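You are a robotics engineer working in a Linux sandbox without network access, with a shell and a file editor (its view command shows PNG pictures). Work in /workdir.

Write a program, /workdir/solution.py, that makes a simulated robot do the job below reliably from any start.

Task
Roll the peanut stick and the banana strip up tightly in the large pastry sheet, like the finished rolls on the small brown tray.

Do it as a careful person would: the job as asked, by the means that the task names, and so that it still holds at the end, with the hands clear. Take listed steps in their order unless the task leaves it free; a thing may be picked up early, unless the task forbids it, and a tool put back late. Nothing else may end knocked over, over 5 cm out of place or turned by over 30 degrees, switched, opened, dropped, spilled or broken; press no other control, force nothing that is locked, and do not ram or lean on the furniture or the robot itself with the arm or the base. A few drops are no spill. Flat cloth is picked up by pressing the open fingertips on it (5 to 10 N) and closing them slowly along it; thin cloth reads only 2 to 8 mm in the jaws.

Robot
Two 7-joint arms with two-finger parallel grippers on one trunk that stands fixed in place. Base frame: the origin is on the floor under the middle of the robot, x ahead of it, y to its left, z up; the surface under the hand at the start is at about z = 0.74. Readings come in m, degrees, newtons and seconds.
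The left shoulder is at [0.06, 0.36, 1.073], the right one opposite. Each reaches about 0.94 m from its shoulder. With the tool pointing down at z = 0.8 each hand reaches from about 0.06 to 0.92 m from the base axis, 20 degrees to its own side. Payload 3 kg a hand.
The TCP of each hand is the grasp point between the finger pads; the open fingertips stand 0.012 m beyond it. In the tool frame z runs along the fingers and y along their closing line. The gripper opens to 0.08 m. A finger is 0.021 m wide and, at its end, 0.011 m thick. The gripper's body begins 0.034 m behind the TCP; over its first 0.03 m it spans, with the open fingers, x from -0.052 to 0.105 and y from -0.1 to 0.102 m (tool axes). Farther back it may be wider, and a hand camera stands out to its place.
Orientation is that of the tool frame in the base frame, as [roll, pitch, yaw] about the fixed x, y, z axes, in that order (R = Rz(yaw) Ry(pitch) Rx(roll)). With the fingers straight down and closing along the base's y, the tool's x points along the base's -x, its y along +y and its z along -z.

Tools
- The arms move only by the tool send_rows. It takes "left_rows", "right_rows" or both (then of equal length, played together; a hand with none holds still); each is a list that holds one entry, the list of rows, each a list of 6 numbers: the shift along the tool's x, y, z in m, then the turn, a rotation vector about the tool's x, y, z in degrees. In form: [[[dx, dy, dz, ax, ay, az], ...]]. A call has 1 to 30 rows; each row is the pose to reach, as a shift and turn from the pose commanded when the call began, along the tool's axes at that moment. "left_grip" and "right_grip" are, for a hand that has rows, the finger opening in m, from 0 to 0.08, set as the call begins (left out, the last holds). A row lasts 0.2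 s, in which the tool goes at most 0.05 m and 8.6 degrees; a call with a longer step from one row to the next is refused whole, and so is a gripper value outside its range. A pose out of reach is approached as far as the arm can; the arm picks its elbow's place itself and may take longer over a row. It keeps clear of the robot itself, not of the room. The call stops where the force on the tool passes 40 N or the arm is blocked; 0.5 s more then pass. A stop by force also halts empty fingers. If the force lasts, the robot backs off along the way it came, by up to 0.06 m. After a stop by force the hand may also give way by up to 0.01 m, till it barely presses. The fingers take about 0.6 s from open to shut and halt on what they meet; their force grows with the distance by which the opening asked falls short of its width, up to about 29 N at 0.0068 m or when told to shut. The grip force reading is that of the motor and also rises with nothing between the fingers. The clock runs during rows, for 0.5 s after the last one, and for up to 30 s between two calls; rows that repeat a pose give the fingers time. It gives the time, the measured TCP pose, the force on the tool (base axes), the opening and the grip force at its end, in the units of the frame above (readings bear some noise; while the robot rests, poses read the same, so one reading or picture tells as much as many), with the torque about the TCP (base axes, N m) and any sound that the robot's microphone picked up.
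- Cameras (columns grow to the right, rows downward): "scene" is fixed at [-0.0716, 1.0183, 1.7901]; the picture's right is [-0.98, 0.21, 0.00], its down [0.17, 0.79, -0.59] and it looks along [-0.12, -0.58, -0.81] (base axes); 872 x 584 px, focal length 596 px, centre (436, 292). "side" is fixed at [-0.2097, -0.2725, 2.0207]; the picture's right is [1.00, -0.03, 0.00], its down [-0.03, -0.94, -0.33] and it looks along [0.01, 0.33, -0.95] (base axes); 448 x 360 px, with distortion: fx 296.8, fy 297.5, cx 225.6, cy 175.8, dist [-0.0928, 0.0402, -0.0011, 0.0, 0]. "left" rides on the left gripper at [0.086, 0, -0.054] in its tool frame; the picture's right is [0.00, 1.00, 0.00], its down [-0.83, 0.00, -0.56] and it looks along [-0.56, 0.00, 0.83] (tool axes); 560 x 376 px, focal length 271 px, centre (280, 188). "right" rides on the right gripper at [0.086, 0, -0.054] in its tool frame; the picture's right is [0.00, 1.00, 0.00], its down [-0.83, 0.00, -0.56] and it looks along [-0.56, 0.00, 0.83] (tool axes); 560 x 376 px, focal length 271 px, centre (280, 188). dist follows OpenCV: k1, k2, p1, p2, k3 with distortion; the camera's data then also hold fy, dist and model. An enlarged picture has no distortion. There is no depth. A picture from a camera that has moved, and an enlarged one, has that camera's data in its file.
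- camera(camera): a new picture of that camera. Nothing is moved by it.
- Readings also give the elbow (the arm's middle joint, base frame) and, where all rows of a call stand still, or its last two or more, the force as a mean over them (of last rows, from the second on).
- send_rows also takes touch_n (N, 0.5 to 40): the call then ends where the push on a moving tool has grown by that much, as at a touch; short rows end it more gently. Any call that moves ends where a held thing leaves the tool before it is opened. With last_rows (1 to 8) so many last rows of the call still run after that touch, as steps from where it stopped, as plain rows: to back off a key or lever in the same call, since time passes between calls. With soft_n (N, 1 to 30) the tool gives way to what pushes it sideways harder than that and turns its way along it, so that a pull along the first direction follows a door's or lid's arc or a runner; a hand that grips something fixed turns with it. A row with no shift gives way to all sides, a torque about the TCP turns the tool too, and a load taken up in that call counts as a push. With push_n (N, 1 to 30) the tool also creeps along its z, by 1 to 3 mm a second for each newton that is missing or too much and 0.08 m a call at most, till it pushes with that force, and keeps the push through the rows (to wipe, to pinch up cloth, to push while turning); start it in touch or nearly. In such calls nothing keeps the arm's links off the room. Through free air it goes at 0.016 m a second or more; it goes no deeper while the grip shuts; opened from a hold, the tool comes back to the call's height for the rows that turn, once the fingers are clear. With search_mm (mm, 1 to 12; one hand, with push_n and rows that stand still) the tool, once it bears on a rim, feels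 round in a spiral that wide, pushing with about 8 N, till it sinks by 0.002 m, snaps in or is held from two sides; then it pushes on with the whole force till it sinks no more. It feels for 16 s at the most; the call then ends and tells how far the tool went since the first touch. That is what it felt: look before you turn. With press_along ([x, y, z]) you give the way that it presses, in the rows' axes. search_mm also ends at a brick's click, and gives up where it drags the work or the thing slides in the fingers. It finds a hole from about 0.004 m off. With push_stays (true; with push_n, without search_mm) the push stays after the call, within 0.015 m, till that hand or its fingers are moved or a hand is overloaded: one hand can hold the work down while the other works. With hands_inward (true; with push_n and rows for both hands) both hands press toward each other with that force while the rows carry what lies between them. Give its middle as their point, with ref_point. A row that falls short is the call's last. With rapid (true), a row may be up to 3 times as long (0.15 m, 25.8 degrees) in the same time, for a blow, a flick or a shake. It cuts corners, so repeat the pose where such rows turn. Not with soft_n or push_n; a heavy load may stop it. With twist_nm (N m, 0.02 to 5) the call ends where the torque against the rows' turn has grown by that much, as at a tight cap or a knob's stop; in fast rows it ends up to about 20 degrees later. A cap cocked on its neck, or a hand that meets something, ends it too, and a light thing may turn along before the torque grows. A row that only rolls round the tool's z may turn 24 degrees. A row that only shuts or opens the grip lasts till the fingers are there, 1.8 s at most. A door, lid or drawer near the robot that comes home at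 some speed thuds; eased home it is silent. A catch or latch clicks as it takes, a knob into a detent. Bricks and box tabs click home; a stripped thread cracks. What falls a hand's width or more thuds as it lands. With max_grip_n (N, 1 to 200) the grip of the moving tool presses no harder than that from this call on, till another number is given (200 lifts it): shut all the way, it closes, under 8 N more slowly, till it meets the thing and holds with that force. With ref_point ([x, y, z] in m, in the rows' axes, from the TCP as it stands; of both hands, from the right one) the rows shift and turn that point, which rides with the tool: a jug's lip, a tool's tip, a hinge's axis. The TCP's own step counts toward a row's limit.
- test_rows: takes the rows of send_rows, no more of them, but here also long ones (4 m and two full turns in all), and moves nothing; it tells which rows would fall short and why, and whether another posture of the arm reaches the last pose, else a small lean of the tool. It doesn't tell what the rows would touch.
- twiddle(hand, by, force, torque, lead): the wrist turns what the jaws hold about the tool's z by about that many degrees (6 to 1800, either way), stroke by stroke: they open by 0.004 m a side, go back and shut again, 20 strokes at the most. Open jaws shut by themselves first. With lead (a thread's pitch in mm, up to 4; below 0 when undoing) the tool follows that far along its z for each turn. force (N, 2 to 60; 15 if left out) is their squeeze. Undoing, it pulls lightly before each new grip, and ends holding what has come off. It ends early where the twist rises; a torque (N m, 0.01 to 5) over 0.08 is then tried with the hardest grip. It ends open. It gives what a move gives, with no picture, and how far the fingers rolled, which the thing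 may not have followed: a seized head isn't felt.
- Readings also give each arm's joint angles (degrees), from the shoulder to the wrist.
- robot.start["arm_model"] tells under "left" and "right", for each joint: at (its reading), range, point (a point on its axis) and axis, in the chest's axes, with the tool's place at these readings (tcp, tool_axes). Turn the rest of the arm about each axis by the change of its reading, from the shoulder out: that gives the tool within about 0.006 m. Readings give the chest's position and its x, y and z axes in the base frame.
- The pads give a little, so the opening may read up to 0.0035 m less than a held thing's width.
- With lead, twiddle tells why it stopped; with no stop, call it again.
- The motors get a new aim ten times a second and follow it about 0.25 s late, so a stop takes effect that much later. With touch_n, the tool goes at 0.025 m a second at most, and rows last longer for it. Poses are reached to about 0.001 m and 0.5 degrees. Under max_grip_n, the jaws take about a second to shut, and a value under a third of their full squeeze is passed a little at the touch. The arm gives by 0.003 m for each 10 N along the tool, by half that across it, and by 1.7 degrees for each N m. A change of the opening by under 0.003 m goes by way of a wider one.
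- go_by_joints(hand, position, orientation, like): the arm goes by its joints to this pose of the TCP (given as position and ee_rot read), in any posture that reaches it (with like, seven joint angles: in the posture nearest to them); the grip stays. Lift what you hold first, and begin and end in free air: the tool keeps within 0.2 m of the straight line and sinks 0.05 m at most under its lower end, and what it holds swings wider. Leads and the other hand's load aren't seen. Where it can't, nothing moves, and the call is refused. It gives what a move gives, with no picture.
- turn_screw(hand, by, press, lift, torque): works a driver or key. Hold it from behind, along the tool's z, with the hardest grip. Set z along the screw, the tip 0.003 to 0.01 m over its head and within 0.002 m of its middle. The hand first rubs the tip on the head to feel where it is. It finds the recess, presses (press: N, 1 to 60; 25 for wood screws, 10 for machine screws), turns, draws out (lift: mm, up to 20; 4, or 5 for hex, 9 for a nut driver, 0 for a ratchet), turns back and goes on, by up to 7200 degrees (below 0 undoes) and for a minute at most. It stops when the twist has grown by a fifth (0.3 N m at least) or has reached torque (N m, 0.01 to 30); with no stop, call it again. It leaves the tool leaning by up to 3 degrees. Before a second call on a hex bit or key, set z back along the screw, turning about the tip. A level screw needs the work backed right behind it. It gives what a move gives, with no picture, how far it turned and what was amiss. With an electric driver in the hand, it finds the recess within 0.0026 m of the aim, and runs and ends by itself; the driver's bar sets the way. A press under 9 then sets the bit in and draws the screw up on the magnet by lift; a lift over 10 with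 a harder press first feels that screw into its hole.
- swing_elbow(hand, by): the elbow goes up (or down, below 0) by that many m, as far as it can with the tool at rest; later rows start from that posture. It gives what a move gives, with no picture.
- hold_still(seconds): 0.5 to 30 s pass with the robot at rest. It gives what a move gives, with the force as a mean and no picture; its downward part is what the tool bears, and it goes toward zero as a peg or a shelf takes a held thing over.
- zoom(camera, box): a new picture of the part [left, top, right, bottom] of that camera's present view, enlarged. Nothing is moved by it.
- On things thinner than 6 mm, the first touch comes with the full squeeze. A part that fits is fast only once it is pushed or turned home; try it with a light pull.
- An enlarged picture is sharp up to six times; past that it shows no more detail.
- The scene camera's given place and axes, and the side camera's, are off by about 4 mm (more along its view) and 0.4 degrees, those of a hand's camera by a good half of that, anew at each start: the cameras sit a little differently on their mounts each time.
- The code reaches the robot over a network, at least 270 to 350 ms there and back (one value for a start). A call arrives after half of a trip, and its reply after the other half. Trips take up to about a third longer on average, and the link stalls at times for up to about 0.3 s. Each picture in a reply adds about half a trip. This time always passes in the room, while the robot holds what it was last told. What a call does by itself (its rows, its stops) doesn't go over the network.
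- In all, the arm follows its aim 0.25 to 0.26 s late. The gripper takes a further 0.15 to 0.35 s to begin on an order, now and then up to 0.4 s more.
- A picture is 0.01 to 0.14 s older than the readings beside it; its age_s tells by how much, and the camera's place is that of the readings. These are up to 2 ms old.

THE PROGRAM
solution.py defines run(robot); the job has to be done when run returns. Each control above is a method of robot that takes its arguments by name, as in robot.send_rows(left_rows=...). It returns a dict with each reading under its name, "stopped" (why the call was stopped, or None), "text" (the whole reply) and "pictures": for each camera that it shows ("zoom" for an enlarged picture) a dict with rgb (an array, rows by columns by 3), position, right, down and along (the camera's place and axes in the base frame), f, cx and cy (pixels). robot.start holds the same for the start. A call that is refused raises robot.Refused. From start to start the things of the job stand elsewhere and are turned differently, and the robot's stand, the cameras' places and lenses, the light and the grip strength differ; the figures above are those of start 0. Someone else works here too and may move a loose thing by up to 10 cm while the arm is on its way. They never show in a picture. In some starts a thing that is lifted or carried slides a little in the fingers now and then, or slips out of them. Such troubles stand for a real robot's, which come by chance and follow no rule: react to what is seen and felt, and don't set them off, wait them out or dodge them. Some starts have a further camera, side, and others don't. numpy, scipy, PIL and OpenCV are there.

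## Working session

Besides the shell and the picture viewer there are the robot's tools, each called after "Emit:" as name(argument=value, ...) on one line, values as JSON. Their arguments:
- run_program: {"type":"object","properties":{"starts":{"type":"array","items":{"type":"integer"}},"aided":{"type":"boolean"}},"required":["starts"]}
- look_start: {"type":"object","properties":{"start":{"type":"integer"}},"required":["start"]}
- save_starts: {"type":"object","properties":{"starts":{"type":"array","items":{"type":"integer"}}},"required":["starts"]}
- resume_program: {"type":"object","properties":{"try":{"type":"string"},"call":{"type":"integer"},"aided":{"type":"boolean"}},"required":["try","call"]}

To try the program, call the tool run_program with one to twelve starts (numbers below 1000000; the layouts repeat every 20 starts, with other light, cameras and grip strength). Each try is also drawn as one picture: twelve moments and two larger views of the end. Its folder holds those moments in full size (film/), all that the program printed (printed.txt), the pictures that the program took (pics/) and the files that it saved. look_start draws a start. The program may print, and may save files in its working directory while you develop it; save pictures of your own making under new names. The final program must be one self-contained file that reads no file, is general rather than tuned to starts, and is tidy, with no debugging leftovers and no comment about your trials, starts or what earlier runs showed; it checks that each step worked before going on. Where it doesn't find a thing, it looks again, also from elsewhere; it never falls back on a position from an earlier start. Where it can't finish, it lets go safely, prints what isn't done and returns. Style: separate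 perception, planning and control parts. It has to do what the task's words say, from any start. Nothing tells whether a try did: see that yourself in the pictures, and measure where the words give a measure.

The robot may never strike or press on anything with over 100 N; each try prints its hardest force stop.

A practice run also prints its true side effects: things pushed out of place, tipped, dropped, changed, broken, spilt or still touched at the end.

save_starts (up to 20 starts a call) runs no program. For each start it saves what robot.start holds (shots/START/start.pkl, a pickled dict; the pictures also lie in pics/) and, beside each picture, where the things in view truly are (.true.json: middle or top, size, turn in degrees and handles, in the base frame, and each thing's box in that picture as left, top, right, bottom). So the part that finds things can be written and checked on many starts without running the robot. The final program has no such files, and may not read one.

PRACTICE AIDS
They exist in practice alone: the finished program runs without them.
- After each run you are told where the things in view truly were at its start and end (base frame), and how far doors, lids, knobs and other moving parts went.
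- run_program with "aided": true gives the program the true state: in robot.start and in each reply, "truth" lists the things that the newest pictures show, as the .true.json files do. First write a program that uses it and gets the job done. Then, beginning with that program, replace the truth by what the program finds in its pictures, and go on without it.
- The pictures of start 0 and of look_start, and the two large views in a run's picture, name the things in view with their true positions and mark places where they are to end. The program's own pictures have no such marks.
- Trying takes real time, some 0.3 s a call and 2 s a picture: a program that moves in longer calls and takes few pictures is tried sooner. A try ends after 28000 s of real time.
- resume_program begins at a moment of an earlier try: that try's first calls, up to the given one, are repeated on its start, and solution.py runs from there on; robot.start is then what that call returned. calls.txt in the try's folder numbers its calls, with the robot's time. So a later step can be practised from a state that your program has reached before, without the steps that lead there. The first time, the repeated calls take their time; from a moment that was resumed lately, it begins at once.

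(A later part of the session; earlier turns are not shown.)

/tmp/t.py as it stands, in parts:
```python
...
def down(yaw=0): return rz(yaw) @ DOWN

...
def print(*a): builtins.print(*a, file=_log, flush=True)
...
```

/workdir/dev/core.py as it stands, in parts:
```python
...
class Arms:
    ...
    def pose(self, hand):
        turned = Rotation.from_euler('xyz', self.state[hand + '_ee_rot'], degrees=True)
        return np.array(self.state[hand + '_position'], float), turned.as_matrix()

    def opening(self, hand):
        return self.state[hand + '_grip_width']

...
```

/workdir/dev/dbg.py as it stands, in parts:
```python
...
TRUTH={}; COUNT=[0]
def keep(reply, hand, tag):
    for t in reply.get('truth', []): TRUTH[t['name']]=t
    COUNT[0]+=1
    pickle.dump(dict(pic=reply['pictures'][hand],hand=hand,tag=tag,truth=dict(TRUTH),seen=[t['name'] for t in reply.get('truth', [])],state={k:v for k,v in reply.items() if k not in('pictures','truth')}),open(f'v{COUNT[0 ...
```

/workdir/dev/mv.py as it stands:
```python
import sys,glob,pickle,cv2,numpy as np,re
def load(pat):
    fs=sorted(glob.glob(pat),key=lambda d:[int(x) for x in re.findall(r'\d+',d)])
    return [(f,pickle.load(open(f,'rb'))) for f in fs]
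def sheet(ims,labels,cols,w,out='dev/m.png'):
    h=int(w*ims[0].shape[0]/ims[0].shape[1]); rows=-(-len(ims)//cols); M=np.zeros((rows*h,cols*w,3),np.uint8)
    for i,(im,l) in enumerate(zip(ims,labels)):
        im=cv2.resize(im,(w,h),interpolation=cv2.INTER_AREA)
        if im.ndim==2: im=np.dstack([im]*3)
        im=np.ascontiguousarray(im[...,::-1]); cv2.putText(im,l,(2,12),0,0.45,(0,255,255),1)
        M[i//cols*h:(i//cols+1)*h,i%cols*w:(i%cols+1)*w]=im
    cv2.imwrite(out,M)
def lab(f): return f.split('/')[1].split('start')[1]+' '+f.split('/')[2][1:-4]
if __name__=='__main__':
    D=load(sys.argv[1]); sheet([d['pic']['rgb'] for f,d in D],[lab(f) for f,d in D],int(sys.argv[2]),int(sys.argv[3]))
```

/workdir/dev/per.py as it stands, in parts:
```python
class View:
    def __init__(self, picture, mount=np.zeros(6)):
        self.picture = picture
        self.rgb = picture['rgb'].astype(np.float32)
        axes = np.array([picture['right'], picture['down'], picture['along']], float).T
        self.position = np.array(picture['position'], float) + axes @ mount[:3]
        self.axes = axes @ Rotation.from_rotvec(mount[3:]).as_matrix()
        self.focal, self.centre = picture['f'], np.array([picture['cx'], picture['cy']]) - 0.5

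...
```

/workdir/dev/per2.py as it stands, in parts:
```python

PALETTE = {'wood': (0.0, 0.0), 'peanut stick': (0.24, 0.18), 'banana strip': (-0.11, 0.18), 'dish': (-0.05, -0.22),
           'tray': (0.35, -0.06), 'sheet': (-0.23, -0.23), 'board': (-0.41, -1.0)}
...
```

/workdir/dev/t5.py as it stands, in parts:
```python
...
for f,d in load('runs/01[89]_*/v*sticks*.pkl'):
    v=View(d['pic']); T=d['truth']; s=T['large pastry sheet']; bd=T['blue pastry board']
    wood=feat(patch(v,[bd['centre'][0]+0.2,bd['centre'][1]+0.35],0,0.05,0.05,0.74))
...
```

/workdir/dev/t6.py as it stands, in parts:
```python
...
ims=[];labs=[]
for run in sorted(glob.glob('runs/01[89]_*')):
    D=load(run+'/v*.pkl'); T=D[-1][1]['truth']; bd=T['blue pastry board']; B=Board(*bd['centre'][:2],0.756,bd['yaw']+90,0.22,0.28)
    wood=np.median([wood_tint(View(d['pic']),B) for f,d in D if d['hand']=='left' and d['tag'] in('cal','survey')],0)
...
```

View /workdir/dev/m.png

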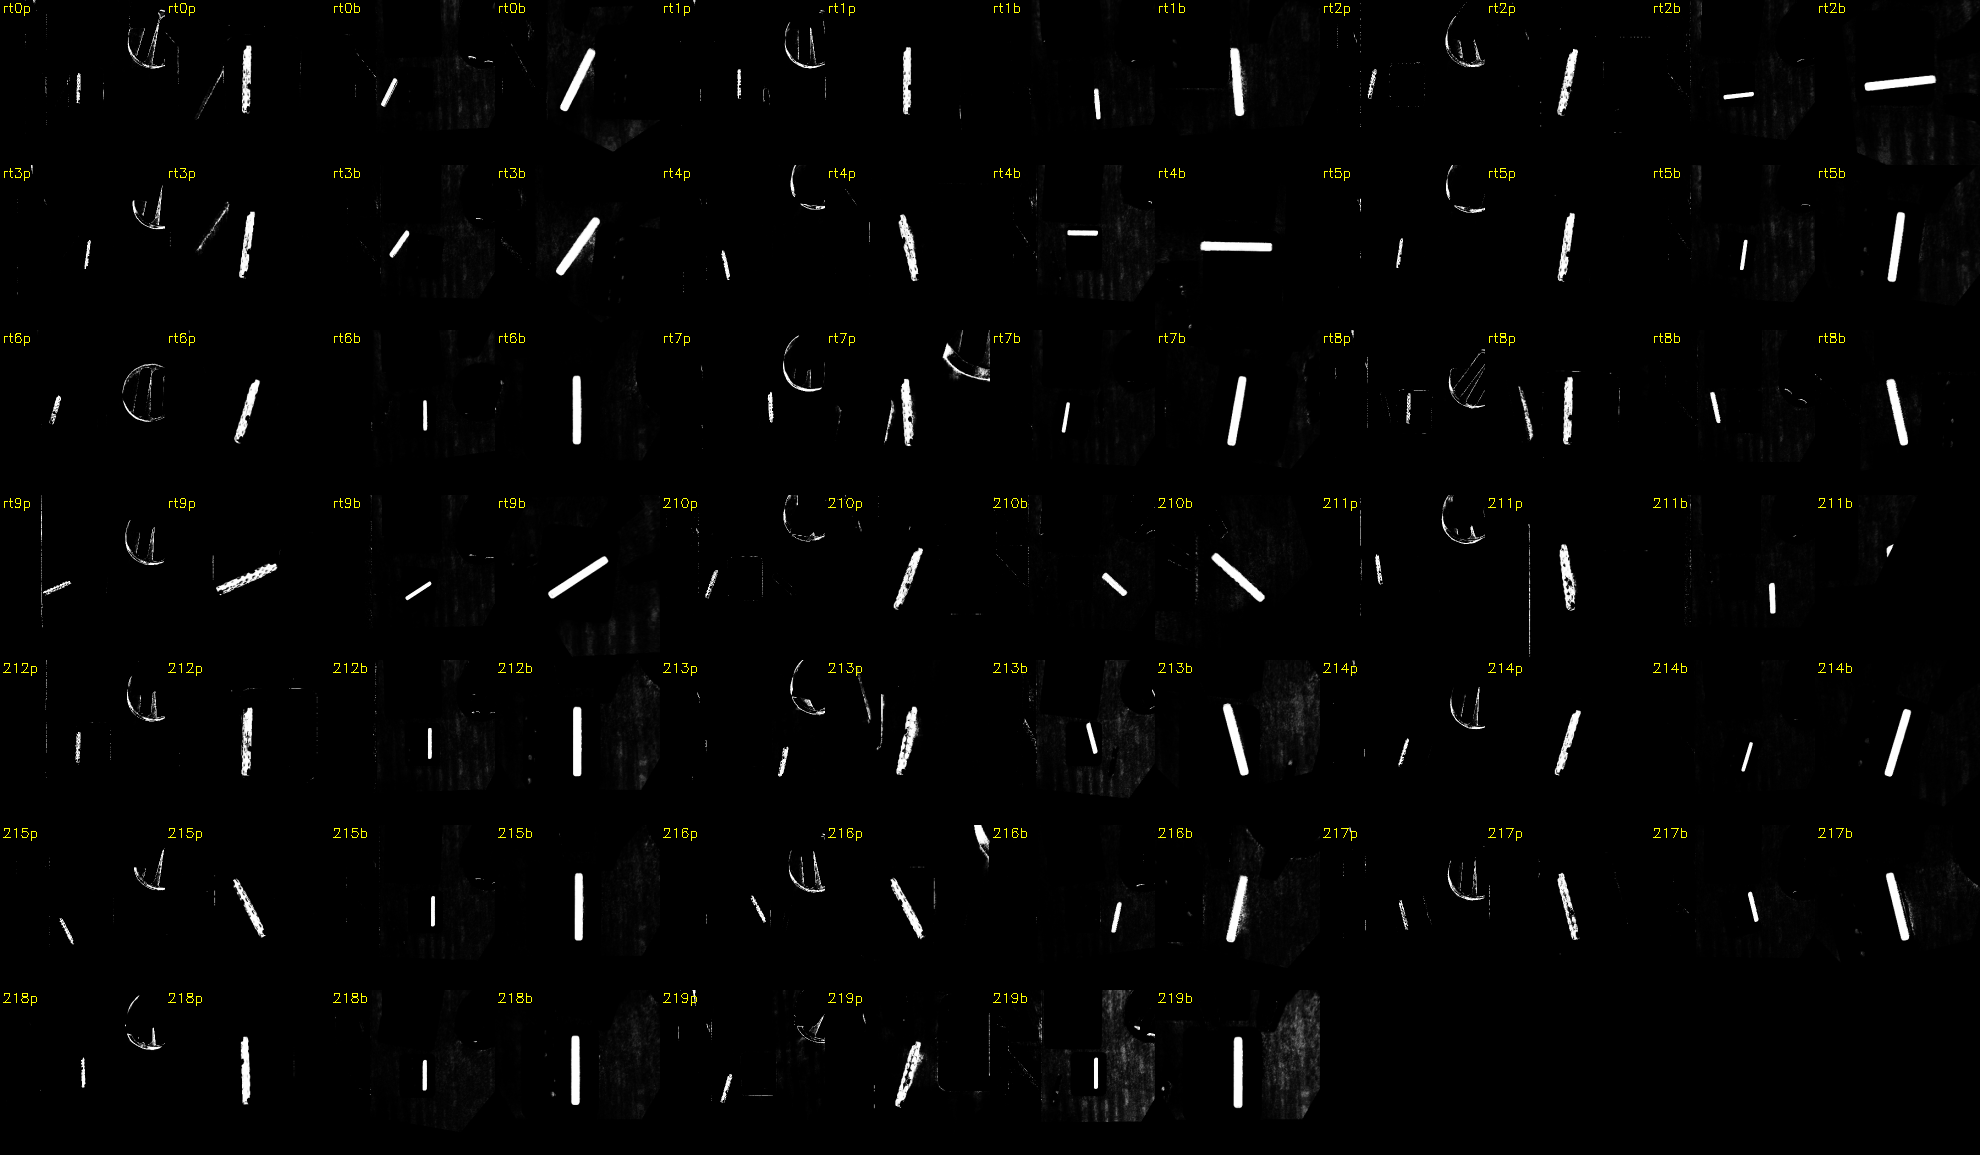

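```bash
mkdir -p /workdir/dev/old && cd /workdir && mv dev/e[0-9]*.py dev/lib*.py dev/old/ && cat > dev/main.py <<'E'
"""Roll the peanut stick and the banana strip up tightly in the large pastry sheet.

The limp sheet is taken by an edge that stands out over the rim of the board. The hands slide the sheet till its
far edge does so, lay the fillings side by side on it and wind the far flap round them. Then they slide it back,
wind the near flap taut round the bundle and smooth the seam down.

Work on the board is planned in the board's frame: u away from the robot, v to its left, z up from the board's top.
Lengths are in metres, angles in degrees.
"""
from dataclasses import dataclass

import cv2
import numpy as np
from scipy import ndimage
from scipy.optimize import least_squares
from scipy.spatial.transform import Rotation

HANDS = {'left': 1, 'right': -1}
FAR, NEAR = 1, -1
PEANUT, BANANA = 'peanut stick', 'banana strip'

TABLE = 0.74
BOARD_HALF = np.array([0.11, 0.14])
BOARD_THICKNESS = 0.016
SHEET_SIDE = 0.17
STICK_LENGTH, STICK_WIDTH = 0.12, 0.016

SHOULDERS = {'left': np.array([0.06, 0.36]), 'right': np.array([0.06, -0.36])}
FINGERTIP = 0.012               # from the TCP to the ends of the fingers
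OPEN = 0.08


class GiveUp(Exception):
    """A step could not be done."""


# ---------------------------------------------------------------------------------------------------- geometry

def turn(axis, degrees):
    return Rotation.from_euler(axis, degrees, degrees=True).as_matrix()


def pointing_down(yaw):
    return turn('z', yaw) @ np.diag([-1.0, 1.0, -1.0])


def line_angle(degrees):
    """The angle of a line without a direction, between -90 and 90."""
    return (degrees + 90) % 180 - 90


class Board:
    """The board's frame."""

    def __init__(self, x, y, yaw):
        self.origin = np.array([x, y, TABLE + BOARD_THICKNESS])
        self.yaw, self.axes = yaw, turn('z', yaw)

    def to_base(self, points):
        return self.origin + np.asarray(points, float) @ self.axes.T

    def from_base(self, points):
        return (np.asarray(points, float) - self.origin) @ self.axes

    def tip(self, hand, u, v, z, tilt=0.0, yaw=0.0):
        """The pose with the fingertips at (u, v, z), closing along u, and with the hand's camera outboard."""
        axes = self.axes @ turn('z', yaw) @ turn('y', tilt) @ pointing_down(-90 * HANDS[hand])
        return self.to_base([u, v, z]) - FINGERTIP * axes[:, 2], axes


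# -------------------------------------------------------------------------------------------------- perception

# Colours as (log red/green, log green/blue), less those of the table's wood in the same camera.
PALETTE = {'wood': (0.0, 0.0), PEANUT: (0.24, 0.18), BANANA: (-0.11, 0.18), 'dish': (-0.05, -0.22),
           'tray': (0.35, -0.06), 'sheet': (-0.23, -0.23), 'board': (-0.41, -1.0)}
BEVEL = 0.0008                  # the board's rounded rim shows this much inside its true one


class View:
    """A hand camera's picture with its geometry. mount is the error of the camera's seat: shift and turn."""

    def __init__(self, picture, mount=np.zeros(6), wood=None):
        self.picture, self.wood = picture, wood
        axes = np.array([picture['right'], picture['down'], picture['along']], float).T
        self.position = np.array(picture['position'], float) + axes @ mount[:3]
        self.axes = axes @ Rotation.from_rotvec(mount[3:]).as_matrix()
        self.focal, self.centre = picture['f'], np.array([picture['cx'], picture['cy']]) - 0.5

    def pixels(self, points):
        local = (np.asarray(points) - self.position) @ self.axes
        return self.centre + self.focal * local[..., :2] / np.maximum(local[..., 2:], 1e-3)

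    def on_plane(self, pixels, z):
        rays = (np.asarray(pixels) - self.centre) / self.focal @ self.axes[:, :2].T + self.axes[:, 2]
        return self.position + rays * (z - self.position[2]) / np.minimum(rays[..., 2:], -1e-3)

    def colours(self, points):
        """The colours at a grid of points; NaN outside the picture."""
        at = self.pixels(points).astype(np.float32)
        return cv2.remap(self.picture['rgb'].astype(np.float32), at[..., 0], at[..., 1], cv2.INTER_LINEAR,
                         borderValue=(np.nan,) * 3)

    def tints(self, points):
        return chroma(self.colours(points)) - self.wood


def chroma(rgb):
    logs = np.log(rgb + 4.0)
    return logs[..., :2] - logs[..., 1:]


def blueness(rgb):
    return (rgb[..., 2] - rgb[..., 0]) / (rgb[..., 2] + rgb[..., 0] + 10.0)


def wood_chroma(pictures):
    samples = np.concatenate([chroma(picture['rgb'][::4, ::4]).reshape(-1, 2) for picture in pictures])
    brown = samples[(samples[:, 0] > 0.1) & (samples[:, 0] < 0.5) & (samples[:, 1] > 0.22)]
    if len(brown) < 500:
        raise GiveUp('the table is not in view')
    return np.median(brown, axis=0)


def shares(tints):
    """How far each tint belongs to each thing of the palette, from 0 to 1."""
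    distance = np.nan_to_num((tints[..., None, :] - np.array(list(PALETTE.values()))) ** 2 @ [1.0, 0.6], nan=9.0)
    weight = np.exp(-np.minimum(distance / 0.006, 60))
    weight /= weight.sum(-1, keepdims=True) + np.exp(-10)
    return dict(zip(PALETTE, np.moveaxis(weight.astype(np.float32), -1, 0)))


def rough_board(view):
    """The board, as the blue patch of its size with something pale on it; None if there is none."""
    rgb = view.picture['rgb'].astype(np.float32)
    blue = ndimage.binary_opening(blueness(rgb) > 0.2, iterations=2)
    patches, _ = ndimage.label(ndimage.binary_dilation(blue, iterations=4))
    for patch in np.argsort(-np.bincount(patches[blue]))[:3]:
        pixels = np.argwhere(blue & (patches == patch))[:, ::-1]
        if len(pixels) < 500:
            break
        points = view.on_plane(pixels, TABLE + BOARD_THICKNESS)[:, :2]
        (x, y), size, angle = cv2.minAreaRect(points.astype(np.float32))
        if np.abs(np.sort(size) - 2 * BOARD_HALF).max() > 0.035:
            continue
        board = Board(x, y, line_angle(angle if size[0] < size[1] else angle + 90))
        u, v = np.meshgrid(*np.linspace(-BOARD_HALF, BOARD_HALF, 20).T)
        if np.mean(blueness(view.colours(board.to_base(np.dstack([u, v, 0 * u])))) < 0) > 0.05:
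            return board
    return None


def rim_points(view, board, reach):
    """Rows of (column, row, axis, sign): where blue meets wood, within reach of the rims that face from the camera."""
    found = []
    eye = board.from_base(view.position)
    across = np.arange(-reach, reach, 0.0002)
    for axis, sign in ((0, 1), (0, -1), (1, 1), (1, -1)):
        if sign * eye[axis] > BOARD_HALF[axis] - 0.003:
            continue
        along = np.arange(0.012 - BOARD_HALF[1 - axis], BOARD_HALF[1 - axis] - 0.012, 0.005)
        grid = np.zeros((len(along), len(across), 3))
        grid[..., axis] = sign * (BOARD_HALF[axis] + across)
        grid[..., 1 - axis] = along[:, None]
        points = board.to_base(grid)
        for line, rgb in zip(points, view.colours(points)):
            if np.isnan(rgb).any() or blueness(rgb[:8].mean(0)) < 0.15 or blueness(rgb[-8:].mean(0)) > -0.1:
                continue
            level = rgb[:, 2] - rgb[:, 0]
            share = (level - level[-8:].mean()) / (level[:8].mean() - level[-8:].mean())
            rim = np.argmax(share < 0.5)
            if rim > 8 and np.mean(share[:rim] > 0.7) > 0.6 and np.mean(share[rim:] < 0.3) > 0.6:
                found.append([*view.pixels(line[rim - 1:rim + 1].mean(0)), axis, sign])
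    return np.array(found).reshape(-1, 4)


def rim_errors(view, board, points):
    local = board.from_base(view.on_plane(points[:, :2], board.origin[2]))
    axis, sign = points[:, 2].astype(int), points[:, 3]
    return sign * local[np.arange(len(local)), axis] - BOARD_HALF[axis] + BEVEL


def fit_board(shots, board, mounts, free_mounts=False):
    """Fit the board to its rims in shots [(hand, picture)], and the cameras' mounts too if they are free.

    Returns the board and the mounts; the board is None if the pictures don't show it near where it was.
    """
    play = np.array([0.002, 0.002, 0.003, 0.004, 0.004, 0.004])

    def unpack(x):
        fitted = dict(zip(HANDS, x[3:].reshape(2, 6) * play)) if free_mounts else mounts
        return Board(x[0] / 1000, x[1] / 1000, x[2]), fitted

    def residuals(x, rims):
        trial, seats = unpack(x)
        errors = [rim_errors(View(picture, seats[hand]), trial, rim) for (hand, picture), rim in zip(shots, rims)]
        return np.r_[np.concatenate(errors) * 1000, x[3:] * 0.7]

    x = np.r_[board.origin[:2] * 1000, board.yaw, np.zeros(12 if free_mounts else 0)]
    for reach in (0.022, 0.008, 0.005):
        rims = [rim_points(View(picture, mounts[hand]), board, reach) for hand, picture in shots]
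        axes = np.concatenate(rims)[:, 2]
        if min(np.sum(axes == 0), np.sum(axes == 1)) < 10:
            return None, mounts
        fit = least_squares(residuals, x, args=(rims,), loss='soft_l1', f_scale=0.5)
        x = fit.x
        board, mounts = unpack(x)
    return (board if np.median(np.abs(fit.fun)) < 0.8 else None), mounts


@dataclass
class Stick:
    middle: np.ndarray          # x, y, z in the base frame
    yaw: float


def find_stick(view, board, name, around, radius):
    """The best bar of this filling's colour and size within radius of a point; None if there is none."""
    cell = radius / 130
    x, y = np.meshgrid(*[c + np.arange(-radius, radius, cell) for c in around[:2]])
    points = np.dstack([x, y, np.full_like(x, TABLE + 0.002 + STICK_WIDTH / 2)])
    on_board = (np.abs(board.from_base(points)[..., :2]) < BOARD_HALF).all(-1)
    points[on_board, 2] = board.origin[2] + 0.001 + STICK_WIDTH / 2
    share = shares(view.tints(points))
    evidence = share[name] - 0.5 * ndimage.uniform_filter(share['tray'], int(0.03 / cell))

    span = np.arange(-int(0.08 / cell), int(0.08 / cell) + 1) * cell
    dx, dy = np.meshgrid(span, span)
    score, peak, yaw = 0.4, None, None
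    for angle in np.radians(np.arange(0, 180, 6)):
        along, across = np.abs(dx * np.cos(angle) + dy * np.sin(angle)), np.abs(dy * np.cos(angle) - dx * np.sin(angle))
        core = (along < STICK_LENGTH / 2 - 0.002) & (across < 0.006)
        rim = (along < STICK_LENGTH / 2 + 0.018) & (across < 0.02) & ((along > STICK_LENGTH / 2 + 0.008) | (across > 0.014))
        match = (cv2.filter2D(evidence, -1, core / core.sum(), borderType=cv2.BORDER_CONSTANT)
                 - cv2.filter2D(share[name], -1, rim / rim.sum(), borderType=cv2.BORDER_CONSTANT))
        if match.max() > score:
            score, peak, yaw = match.max(), np.unravel_index(match.argmax(), match.shape), angle
    if peak is None:
        return None

    middle = points[peak].copy()
    spots = view.on_plane(view.pixels(points[share[name] > 0.5]), middle[2])
    for _ in range(3):
        axes = turn('z', np.degrees(yaw))
        along, across, _ = ((spots - middle) @ axes).T
        own = (np.abs(along) < STICK_LENGTH / 2 + 0.01) & (np.abs(across) < 0.012)
        slope, offset = np.polyfit(along[own], across[own], 1)
        middle += axes @ [np.percentile(along[own], [1, 99]).mean(), offset, 0]
        yaw += np.arctan(slope)
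    return Stick(middle, np.degrees(yaw))


class Pastry:
    """The outline of the pastry from above at height z, each half from the camera on its own side."""

    def __init__(self, views, board, z=0.0005):
        self.u, self.v = np.arange(-0.15, 0.15, 0.0005), np.arange(-0.135, 0.135, 0.001)
        u, v = np.meshgrid(self.u, self.v)
        points = board.to_base(np.dstack([u, v, np.full_like(u, z)]))
        tints = np.where((v > 0)[..., None], views['left'].tints(points), views['right'].tints(points))
        share = shares(tints)
        beneath = np.where((v > 0)[..., None], *[
            board.from_base(views[hand].on_plane(views[hand].pixels(points), board.origin[2])) for hand in HANDS])
        over_board = (np.abs(beneath[..., :2]) < BOARD_HALF - 0.003).all(-1)
        covered = np.where(over_board, tints[..., 1] > -0.52, share['sheet'] > 0.5)
        covered = ndimage.binary_opening(ndimage.binary_closing(covered, np.ones((1, 5))), np.ones((4, 8)))
        patches, count = ndimage.label(covered)
        if not count:
            raise GiveUp('the pastry sheet is not on the board')
        self.mask = patches == np.bincount(patches[covered & over_board], minlength=1).argmax()
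        self.filling = {name: share[name] * self.mask for name in (PEANUT, BANANA)}
        self.middle = float(v[self.mask].mean())

    def reach(self, side, v, spread=0.008):
        """How far along u the pastry reaches to this side, about v."""
        rows = self.mask[np.abs(self.v - v) < spread]
        ends = [side * np.max(side * self.u[row]) for row in rows if row.any()]
        if not ends:
            raise GiveUp('the edge of the pastry sheet is not to be seen')
        return float(np.median(ends))

    def sides(self, u, spread=0.008):
        """The v of the pastry's right and left edges, about u."""
        columns = self.mask.T[np.abs(self.u - u) < spread]
        ends = [self.v[column][[0, -1]] for column in columns if column.any()]
        if not ends:
            raise GiveUp('the sides of the pastry sheet are not to be seen')
        return np.median(ends, axis=0)

    def edge(self, side):
        """The far or near edge: the v of its middle, and its u where each hand works."""
        v = float(self.sides(self.reach(side, self.middle) - side * PRESS_INSET).mean())
        return Edge(v, {hand: self.reach(side, v + sign * HAND_SPAN) for hand, sign in HANDS.items()})

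    def bare(self, name):
        """The share of this filling's top that is to be seen."""
        return float(self.filling[name].sum()) * 0.0005 * 0.001 / (STICK_LENGTH * STICK_WIDTH)


@dataclass
class Edge:
    v: float
    u: dict

    def overhangs(self, side):
        return np.array([side * u - BOARD_HALF[0] for u in self.u.values()])


class Eyes:
    """The two hand cameras, with what has been learnt of their mounts and colours."""

    def __init__(self, robot):
        self.robot = robot
        self.mounts = {hand: np.zeros(6) for hand in HANDS}
        self.wood = {hand: None for hand in HANDS}

    def look(self, hand):
        return View(self.robot.camera(camera=hand)['pictures'][hand], self.mounts[hand], self.wood[hand])

    def calibrate(self, shots, board):
        """Learn mounts and colours from shots of the board from several sides. Returns the board, or None."""
        board, mounts = fit_board(shots, board, self.mounts, free_mounts=True)
        if board is not None:
            self.mounts = mounts
            self.wood = {hand: wood_chroma([picture for who, picture in shots if who == hand]) for hand in HANDS}
        return board


# ---------------------------------------------------------------------------------------------------- planning

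HAND_SPAN = 0.068               # from the middle of the sheet to each hand
PRESS_INSET = 0.027             # from the edge to the fingertips that slide the sheet
OVERHANG = 0.010                # of the edge that is to be taken, and the least and most that will do
OVERHANG_RANGE = (0.0065, 0.014)
BITE = 0.011                    # of the edge in the jaws
INNER_FLAP = 0.064              # from the far edge to the fillings
LAY_GAP = 0.017                 # from the middle of the pair to each filling, as they are laid down
SCOOP_TILT = {FAR: 15.0, NEAR: 20.0}
BUNDLE_HEIGHT = {FAR: 0.0175, NEAR: 0.0195}
TAUT = {FAR: 0.003, NEAR: 0.006}    # how far the flap is drawn beyond its length


def rest_pose(hand, aside=0.33):
    return np.array([0.5, HANDS[hand] * aside, 1.03]), pointing_down(-90 * HANDS[hand])


def camera_pose(target, distance, heading, pitch):
    """The pose from which the hand's camera looks at target, along heading and pitch below the horizon."""
    axes = turn('z', heading) @ turn('y', pitch - 56) @ pointing_down(0)
    sight = turn('z', heading) @ turn('y', pitch) @ [1, 0, 0]
    return np.asarray(target) - distance * sight - axes @ [0.086, 0, -0.054], axes


def both_hands(board, v, waypoints, span=HAND_SPAN):
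    """Both hands' poses for waypoints (u, z, tilt), either side of v."""
    return {hand: [board.tip(hand, u, v + sign * span, z, tilt) for u, z, tilt in waypoints]
            for hand, sign in HANDS.items()}


def slide_plan(edge, side):
    """For each hand, where it presses and where it draws to, as (u, v, yaw), to square the edge out over the rim."""
    skew = np.arctan2(edge.u['right'] - edge.u['left'], 2 * HAND_SPAN)
    plan = {}
    for hand, sign in HANDS.items():
        start = edge.u[hand] - side * PRESS_INSET
        way = side * (BOARD_HALF[0] + OVERHANG) - edge.u[hand]
        way += np.clip(way, -0.0015, 0.0015)
        plan[hand] = ((start, edge.v + sign * HAND_SPAN, np.degrees(skew)),
                      (start + way, edge.v + sign * HAND_SPAN / np.cos(skew), 0.0))
    return plan


class Scoop:
    """The way of the outer finger up under an overhanging edge, and of the inner one toward it."""

    DEPTH, LIFT = 0.007, 0.003

    def __init__(self, side, overhang):
        self.side, self.tilt = side, SCOOP_TILT[side]
        self.opening = (self.DEPTH + self.LIFT) / np.sin(np.radians(self.tilt))
        self.reach = overhang - self.DEPTH * np.tan(np.radians(self.tilt))

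    def waypoint(self, out, z, opening):
        """(u, z, tilt) of the hand whose outer fingertip is so far out from the rim."""
        tilt = np.radians(self.tilt)
        return (self.side * (BOARD_HALF[0] + out - np.cos(tilt) * opening / 2), z + np.sin(tilt) * opening / 2,
                self.side * self.tilt)

    def approach(self):
        return [self.waypoint(self.reach + 0.006, z, self.opening) for z in (0.04, -self.DEPTH)]

    def lift(self):
        stations = ((max(self.reach - 0.001, 0.003), -self.DEPTH), (max(self.reach - 0.003, 0.003), -0.003),
                    (0.002, self.LIFT))
        return [self.waypoint(out, z, self.opening) for out, z in stations]

    def closing(self):
        """(opening, waypoint) in small steps, so that the outer finger stays under the edge."""
        openings = np.linspace(self.opening, 0, int(np.ceil(self.opening / 0.009)) + 1)[1:]
        return [(opening, self.waypoint(max(-0.006, -0.002 - 0.004 * i), self.LIFT, opening))
                for i, opening in enumerate(openings)]


def winding_arc(side, edge_u, foot_u):
    """Waypoints that carry the edge up and over the bundle, whose foot is at foot_u, and draw the flap taut."""
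    height, lean = BUNDLE_HEIGHT[side], -side * 25.0
    flap = abs(edge_u - foot_u) - BITE
    radius = flap - height + 0.003
    rise = [(foot_u + side * 0.85 * flap * np.cos(angle), 0.85 * flap * np.sin(angle), side * tilt)
            for angle, tilt in zip(np.radians([25, 45, 65]), (15, 10, 5))]
    over = [(foot_u - side * slack * radius * np.sin(angle), height + slack * radius * np.cos(angle), lean * part)
            for angle, slack, part in zip(np.radians([0, 25, 50, 70]), (0.9, 0.92, 0.95, 1.0), (0, 0.3, 0.6, 0.9))]
    return rise + over + [(foot_u - side * (radius + TAUT[side]), height + 0.005, lean)]


def fetching_hand(stick):
    """The hand on the stick's side, unless the stick lies too near that shoulder."""
    near, other = sorted(HANDS, key=lambda hand: np.linalg.norm(stick.middle[:2] - SHOULDERS[hand]))
    cramped = np.linalg.norm(stick.middle[:2] - SHOULDERS[near]) < 0.31
    return other if cramped and np.linalg.norm(stick.middle[:2] - SHOULDERS[other]) < 0.82 else near


def grasp_pose(hand, stick, above=0.0):
    """Jaws across the stick, with the fingertips a little under its middle."""
    outboard = -90 * HANDS[hand]
    return stick.middle + [0, 0, FINGERTIP - 0.003 + above], pointing_down(outboard + line_angle(stick.yaw - outboard))


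# ----------------------------------------------------------------------------------------------------- control

class Arms:
    """Moves the hands to poses (position, axes) in the base frame."""

    ELBOW_OUT = [-35, 60, 68, 120, -72, 58, -15]
    ELBOW_HEIGHT = 1.17

    def __init__(self, robot):
        self.robot, self.state = robot, robot.start
        self.aim = {hand: self.pose(hand) for hand in HANDS}

    def pose(self, hand):
        turned = Rotation.from_euler('xyz', self.state[hand + '_ee_rot'], degrees=True)
        return np.array(self.state[hand + '_position'], float), turned.as_matrix()

    def opening(self, hand):
        return self.state[hand + '_grip_width']

    def path(self, goals, step, swing):
        """Poses row by row through each hand's goals, the hands keeping pace."""
        paths = {hand: [self.aim[hand]] for hand in goals}
        for poses in zip(*goals.values()):
            legs = {hand: (position - paths[hand][-1][0], Rotation.from_matrix(paths[hand][-1][1].T @ axes).as_rotvec())
                    for hand, (position, axes) in zip(goals, poses)}
            rows = max(max(np.linalg.norm(shift) / step, np.degrees(np.linalg.norm(spin)) / swing)
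                       for shift, spin in legs.values())
            for hand, (shift, spin) in legs.items():
                position, axes = paths[hand][-1]
                paths[hand] += [(position + shift * part, axes @ Rotation.from_rotvec(spin * part).as_matrix())
                                for part in np.linspace(0, 1, int(rows) + 2)[1:]]
        return {hand: path[1:] for hand, path in paths.items()}

    def move(self, goals, grip=None, step=0.045, swing=8.0, hold=0, **options):
        """Go through goals {hand: [poses]}. Returns whether the hands got there without being stopped."""
        paths = {hand: path + path[-1:] * hold for hand, path in self.path(goals, step, swing).items()}
        for first in range(0, len(next(iter(paths.values()))), 30):
            call = dict(options)
            for hand, path in paths.items():
                start, start_axes = self.aim[hand]
                call[hand + '_rows'] = [[[*(start_axes.T @ (position - start)).tolist(),
                                          *Rotation.from_matrix(start_axes.T @ axes).as_rotvec(degrees=True).tolist()]
                                         for position, axes in path[first:first + 30]]]
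                if grip is not None:
                    call[hand + '_grip'] = float(grip)
                self.aim[hand] = path[first:first + 30][-1]
            self.state = self.robot.send_rows(**call)
            if self.state['stopped']:
                self.aim.update({hand: self.pose(hand) for hand in goals})
                return False
        return all([self.take_stock(hand) for hand in goals])

    def take_stock(self, hand):
        """Go on from where the hand truly is. Returns whether that is where it was sent."""
        (position, axes), (wanted, wanted_axes) = self.pose(hand), self.aim[hand]
        askew = np.degrees(Rotation.from_matrix(axes.T @ wanted_axes).magnitude()) > 2.0
        self.aim[hand] = position, axes if askew else wanted_axes
        return not askew and np.linalg.norm(position - wanted) < 0.012

    def stay(self, hands, grip=None, hold=0, **options):
        return self.move({hand: [self.aim[hand]] for hand in hands}, grip, hold=hold, **options)

    def rise(self, hands, by, step=0.015):
        return self.move({hand: [(self.aim[hand][0] + [0, 0, by], self.aim[hand][1])] for hand in hands}, step=step)

    def spread_elbow(self, hand, pose):
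        """Go to pose with the elbow swung outward, which keeps the forearms apart when the hands work side by side."""
        angles = Rotation.from_matrix(pose[1]).as_euler('xyz', degrees=True)
        try:
            self.state = self.robot.go_by_joints(hand=hand, position=pose[0].tolist(), orientation=angles.tolist(),
                                                 like=self.ELBOW_OUT)
            _, y, z = self.state[hand + '_elbow']
            if z > self.ELBOW_HEIGHT + 0.03 and HANDS[hand] * y > SHOULDERS['left'][1]:
                self.state = self.robot.swing_elbow(hand=hand, by=self.ELBOW_HEIGHT - z)
            self.aim[hand] = self.pose(hand)
        except self.robot.Refused:
            self.aim[hand] = self.pose(hand)
            self.move({hand: [pose]})


# ----------------------------------------------------------------------------------------------------- the job

class Job:
    def __init__(self, robot):
        self.arms, self.eyes = Arms(robot), Eyes(robot)
        self.board = None

    def do(self):
        self.find_board()
        self.lay_fillings()
        self.wind(FAR)
        self.firm_bundle()
        self.wind(NEAR)
        self.firm_roll()

    def withdraw(self):
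        """Let go, and take both hands up and aside."""
        arms = self.arms
        for hand in HANDS:
            if arms.aim[hand][0][2] < TABLE + 0.1:
                arms.stay([hand], min(OPEN, arms.opening(hand) + 0.008), hold=2)
                arms.rise([hand], 0.08)
        arms.move({hand: [rest_pose(hand)] for hand in HANDS}, OPEN)

    # Looking

    def find_board(self):
        """Find the board, and calibrate both cameras on its rim."""
        for _ in range(3):
            board = self.search_board()
            shots = []
            for hand, sign in HANDS.items():
                self.arms.move({other: [rest_pose(other)] for other in HANDS if other != hand})
                aside = board.tip(hand, 0.05, sign * 0.17, 0.15)
                self.arms.spread_elbow(hand, aside)
                for distance, heading, pitch in ((0.30, 0, 80), (0.24, -90 * sign, 70)):
                    self.arms.move({hand: [camera_pose(board.origin, distance, board.yaw + heading, pitch)]})
                    shots.append((hand, self.eyes.look(hand).picture))
                self.arms.move({hand: [aside]})
            self.arms.move(both_hands(board, 0.0, [(0.07, 0.11, 0)], span=0.105))
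            shots += [(hand, self.eyes.look(hand).picture) for hand in HANDS]
            self.board = self.eyes.calibrate(shots, board)
            if self.board is not None:
                return
        raise GiveUp('the rim of the pastry board could not be measured')

    def search_board(self):
        for x, shift, z in ((0.5, 0.0, 1.03), (0.45, 0.15, 1.12), (0.45, -0.15, 1.12), (0.65, 0.0, 1.12)):
            self.arms.move({hand: [(np.array([x, sign * 0.33 + shift, z]), rest_pose(hand)[1])]
                            for hand, sign in HANDS.items()}, OPEN)
            for hand in HANDS:
                board = rough_board(self.eyes.look(hand))
                if board is not None:
                    return board
        raise GiveUp('the pastry board was not found')

    def survey(self, u):
        """Views of the board from both hands above u. The board's frame follows, should it have been moved."""
        for _ in range(2):
            self.arms.move(both_hands(self.board, 0.0, [(u, 0.11, 0)], span=0.105), OPEN)
            views = {hand: self.eyes.look(hand) for hand in HANDS}
            board, _ = fit_board([(hand, view.picture) for hand, view in views.items()], self.board, self.eyes.mounts)
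            if board is None:
                self.board = self.search_board()
            else:
                self.board = board
                return views
        raise GiveUp('the pastry board was lost from sight')

    def search_stick(self, name):
        """Look for a filling beside the board, on it, and then further round."""
        for hand, u, v in (('left', 0.0, 0.42), ('right', 0.0, -0.2), ('left', 0.15, 0.6), ('left', 0.15, 0.25)):
            sign = HANDS[hand]
            position = np.array([0.48 + u, self.board.origin[1] + v, 1.02])
            self.arms.move({other: [(position, rest_pose(hand)[1]) if other == hand else rest_pose(other, 0.42)]
                            for other in HANDS}, OPEN)
            stick = find_stick(self.eyes.look(hand), self.board, name, position - [0, sign * 0.15, 0], 0.36)
            if stick is not None:
                return stick
        raise GiveUp(f'the {name} was not found')

    # Sliding the sheet

    def slide_out(self, side):
        """Slide the sheet till its far or near edge stands out over the rim. Returns that edge and the last views."""
        for _ in range(6):
            views = self.survey(side * 0.07)
            edge = Pastry(views, self.board).edge(side)
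            overhangs = edge.overhangs(side)
            if OVERHANG_RANGE[0] < overhangs.min() and overhangs.max() < OVERHANG_RANGE[1]:
                return edge, views
            self.drag(slide_plan(edge, side), step=0.001 if side == FAR else 0.002)
        raise GiveUp("the sheet's edge could not be brought out over the board's rim")

    def drag(self, plan, step):
        arms = self.arms

        def poses(end, z):
            return {hand: [self.board.tip(hand, *way[end][:2], z, yaw=way[end][2])] for hand, way in plan.items()}

        arms.move(poses(0, 0.04), 0.0)
        if arms.move(poses(0, 0.004), step=0.012) and arms.stay(HANDS, hold=5, push_n=8):
            goals = poses(1, 0.0)
            for hand, [(position, _)] in goals.items():
                position[2] = arms.aim[hand][0][2]
            arms.move(goals, step=step, push_n=8)
        arms.rise(HANDS, 0.03)

    # Laying the fillings

    def lay_fillings(self):
        """Lay both fillings on the sheet, along its far edge, and push them together."""
        edge, _ = self.slide_out(FAR)
        u = np.mean(list(edge.u.values())) - INNER_FLAP - STICK_WIDTH
        self.lay(PEANUT, u - LAY_GAP, edge.v)
        self.lay(BANANA, u + LAY_GAP, edge.v)
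        width = self.squeeze(u, edge.v, opening=0.068, force=8, z=0.0045)
        if not 0.027 < width < 0.037:
            raise GiveUp('the fillings do not lie side by side on the sheet')

    def lay(self, name, u, v):
        stick = self.search_stick(name)
        for _ in range(6):
            hand = fetching_hand(stick)
            if self.pick(hand, name, stick):
                self.put(hand, u, v)
            self.arms.stay([hand], 0.027, hold=2)
            self.arms.rise([hand], 0.06, step=0.03)
            stick = find_stick(self.eyes.look(hand), self.board, name, self.arms.aim[hand][0], 0.16)
            stick = stick or self.search_stick(name)
            off = np.abs(self.board.from_base(stick.middle)[:2] - [u, v])
            if off[0] < 0.005 and off[1] < 0.008 and abs(line_angle(stick.yaw - self.board.yaw - 90)) < 8:
                return
        raise GiveUp(f'the {name} could not be laid on the sheet')

    def pick(self, hand, name, stick):
        """Take a filling where it is seen from right above. Returns whether it is in the jaws."""
        arms = self.arms
        arms.move({other: [rest_pose(other, 0.55 if other == 'left' else 0.42)] for other in HANDS if other != hand})
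        for _ in range(4):
            arms.move({hand: [grasp_pose(hand, stick, above=0.075)]}, 0.027)
            expected, stick = stick, find_stick(self.eyes.look(hand), self.board, name, stick.middle, 0.16)
            if stick is None:
                return False
            if np.linalg.norm(stick.middle - expected.middle) < 0.015 and abs(line_angle(stick.yaw - expected.yaw)) < 10:
                break
        else:
            return False
        if not arms.move({hand: [grasp_pose(hand, stick, above=0.022)]}, step=0.02):
            return False
        if not arms.move({hand: [grasp_pose(hand, stick)]}, step=0.003, touch_n=4):
            arms.rise([hand], 0.001)
        for _ in range(2):
            arms.stay([hand], 0.0, max_grip_n=12)
            if arms.opening(hand) < STICK_WIDTH + 0.002:
                return arms.opening(hand) > STICK_WIDTH - 0.005
            # The dish's rim is in the jaws too: grip above it.
            arms.stay([hand], 0.027, hold=2)
            arms.rise([hand], 0.004)
        return False

    def put(self, hand, u, v):
        """Carry the filling low to the sheet and lower it till it touches."""
        arms = self.arms
        above = self.board.tip(hand, u, v, 0.035)
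        lifted = np.r_[arms.aim[hand][0][:2], above[0][2]], arms.aim[hand][1]
        if arms.move({hand: [lifted]}, step=0.015) and arms.move({hand: [above]}, step=0.03):
            if arms.move({hand: [self.board.tip(hand, u, v, 0.014)]}, step=0.01):
                arms.move({hand: [self.board.tip(hand, u, v, 0.003)]}, step=0.0015, touch_n=2.5)

    def squeeze(self, u, v, opening, force, z):
        """Stroke down both sides of what lies at (u, v) and press it together. Returns its width."""
        arms, hand = self.arms, 'left' if self.board.origin[1] > 0 else 'right'
        arms.move({other: [self.board.tip(other, u, v + sign * 0.25, 0.11)] for other, sign in HANDS.items()
                   if other != hand})
        arms.move({hand: [self.board.tip(hand, u, v, 0.045)]}, opening)
        width = 0.0
        if arms.move({hand: [self.board.tip(hand, u, v, z)]}, step=0.01):
            arms.stay([hand], 0.0, max_grip_n=force)
            width = arms.opening(hand)
            arms.stay([hand], max(0.045, width + 0.01), hold=2)
        arms.rise([hand], 0.05)
        return width

    # Winding

    def wind(self, side):
        """Wind the far or near flap over the fillings."""
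        for _ in range(4):
            edge, views = self.slide_out(side)
            foot = self.bundle_foot(side, views, edge)
            if self.take_edge(side, edge):
                self.carry_over(side, edge, foot)
                roll = Pastry(self.survey(foot - side * STICK_WIDTH), self.board, z=0.01)
                if all(side * (roll.reach(side, edge.v + along) - foot) < 0.015 for along in (-0.06, 0, 0.06)):
                    return
        raise GiveUp(f"the {'far' if side == FAR else 'near'} flap of the sheet could not be wound round the fillings")

    def bundle_foot(self, side, views, edge):
        """The u at which the flap on this side leaves the board."""
        if side == NEAR:
            return Pastry(views, self.board, z=0.012).reach(FAR, edge.v, spread=0.04) - 2 * STICK_WIDTH - 0.003
        around = self.board.to_base([0.03, edge.v, 0])
        sticks = [find_stick(view, self.board, name, around, 0.12) for name in (PEANUT, BANANA) for view in views.values()]
        if None in sticks:
            raise GiveUp('the fillings are no longer on the sheet')
        return np.mean([self.board.from_base(stick.middle)[0] for stick in sticks]) + STICK_WIDTH

    def take_edge(self, side, edge):
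        """Take the overhanging edge in both hands. Returns whether both hold it; if not, they let go again."""
        arms, scoop = self.arms, Scoop(side, edge.overhangs(side).mean())

        def go(waypoints, grip=None, **options):
            return arms.move(both_hands(self.board, edge.v, waypoints), grip, **options)

        above, beside = scoop.approach()
        go([above], scoop.opening)
        if go([above]) and go([beside], step=0.012) and go(scoop.lift(), step=0.003):
            for opening, waypoint in scoop.closing():
                go([waypoint], opening, hold=0 if opening else 3, max_grip_n=200)
            if all(arms.opening(hand) > 0.0006 for hand in HANDS):
                return True
        go([scoop.waypoint(0.004, 0.004, 0.012)], 0.012, step=0.004)
        go([scoop.waypoint(scoop.reach + 0.012, z, 0.012) for z in (0.004, 0.04)], step=0.006)
        return False

    def carry_over(self, side, edge, foot):
        """Carry the held edge over the bundle, let it go, and stroke it out as the fingers leave."""
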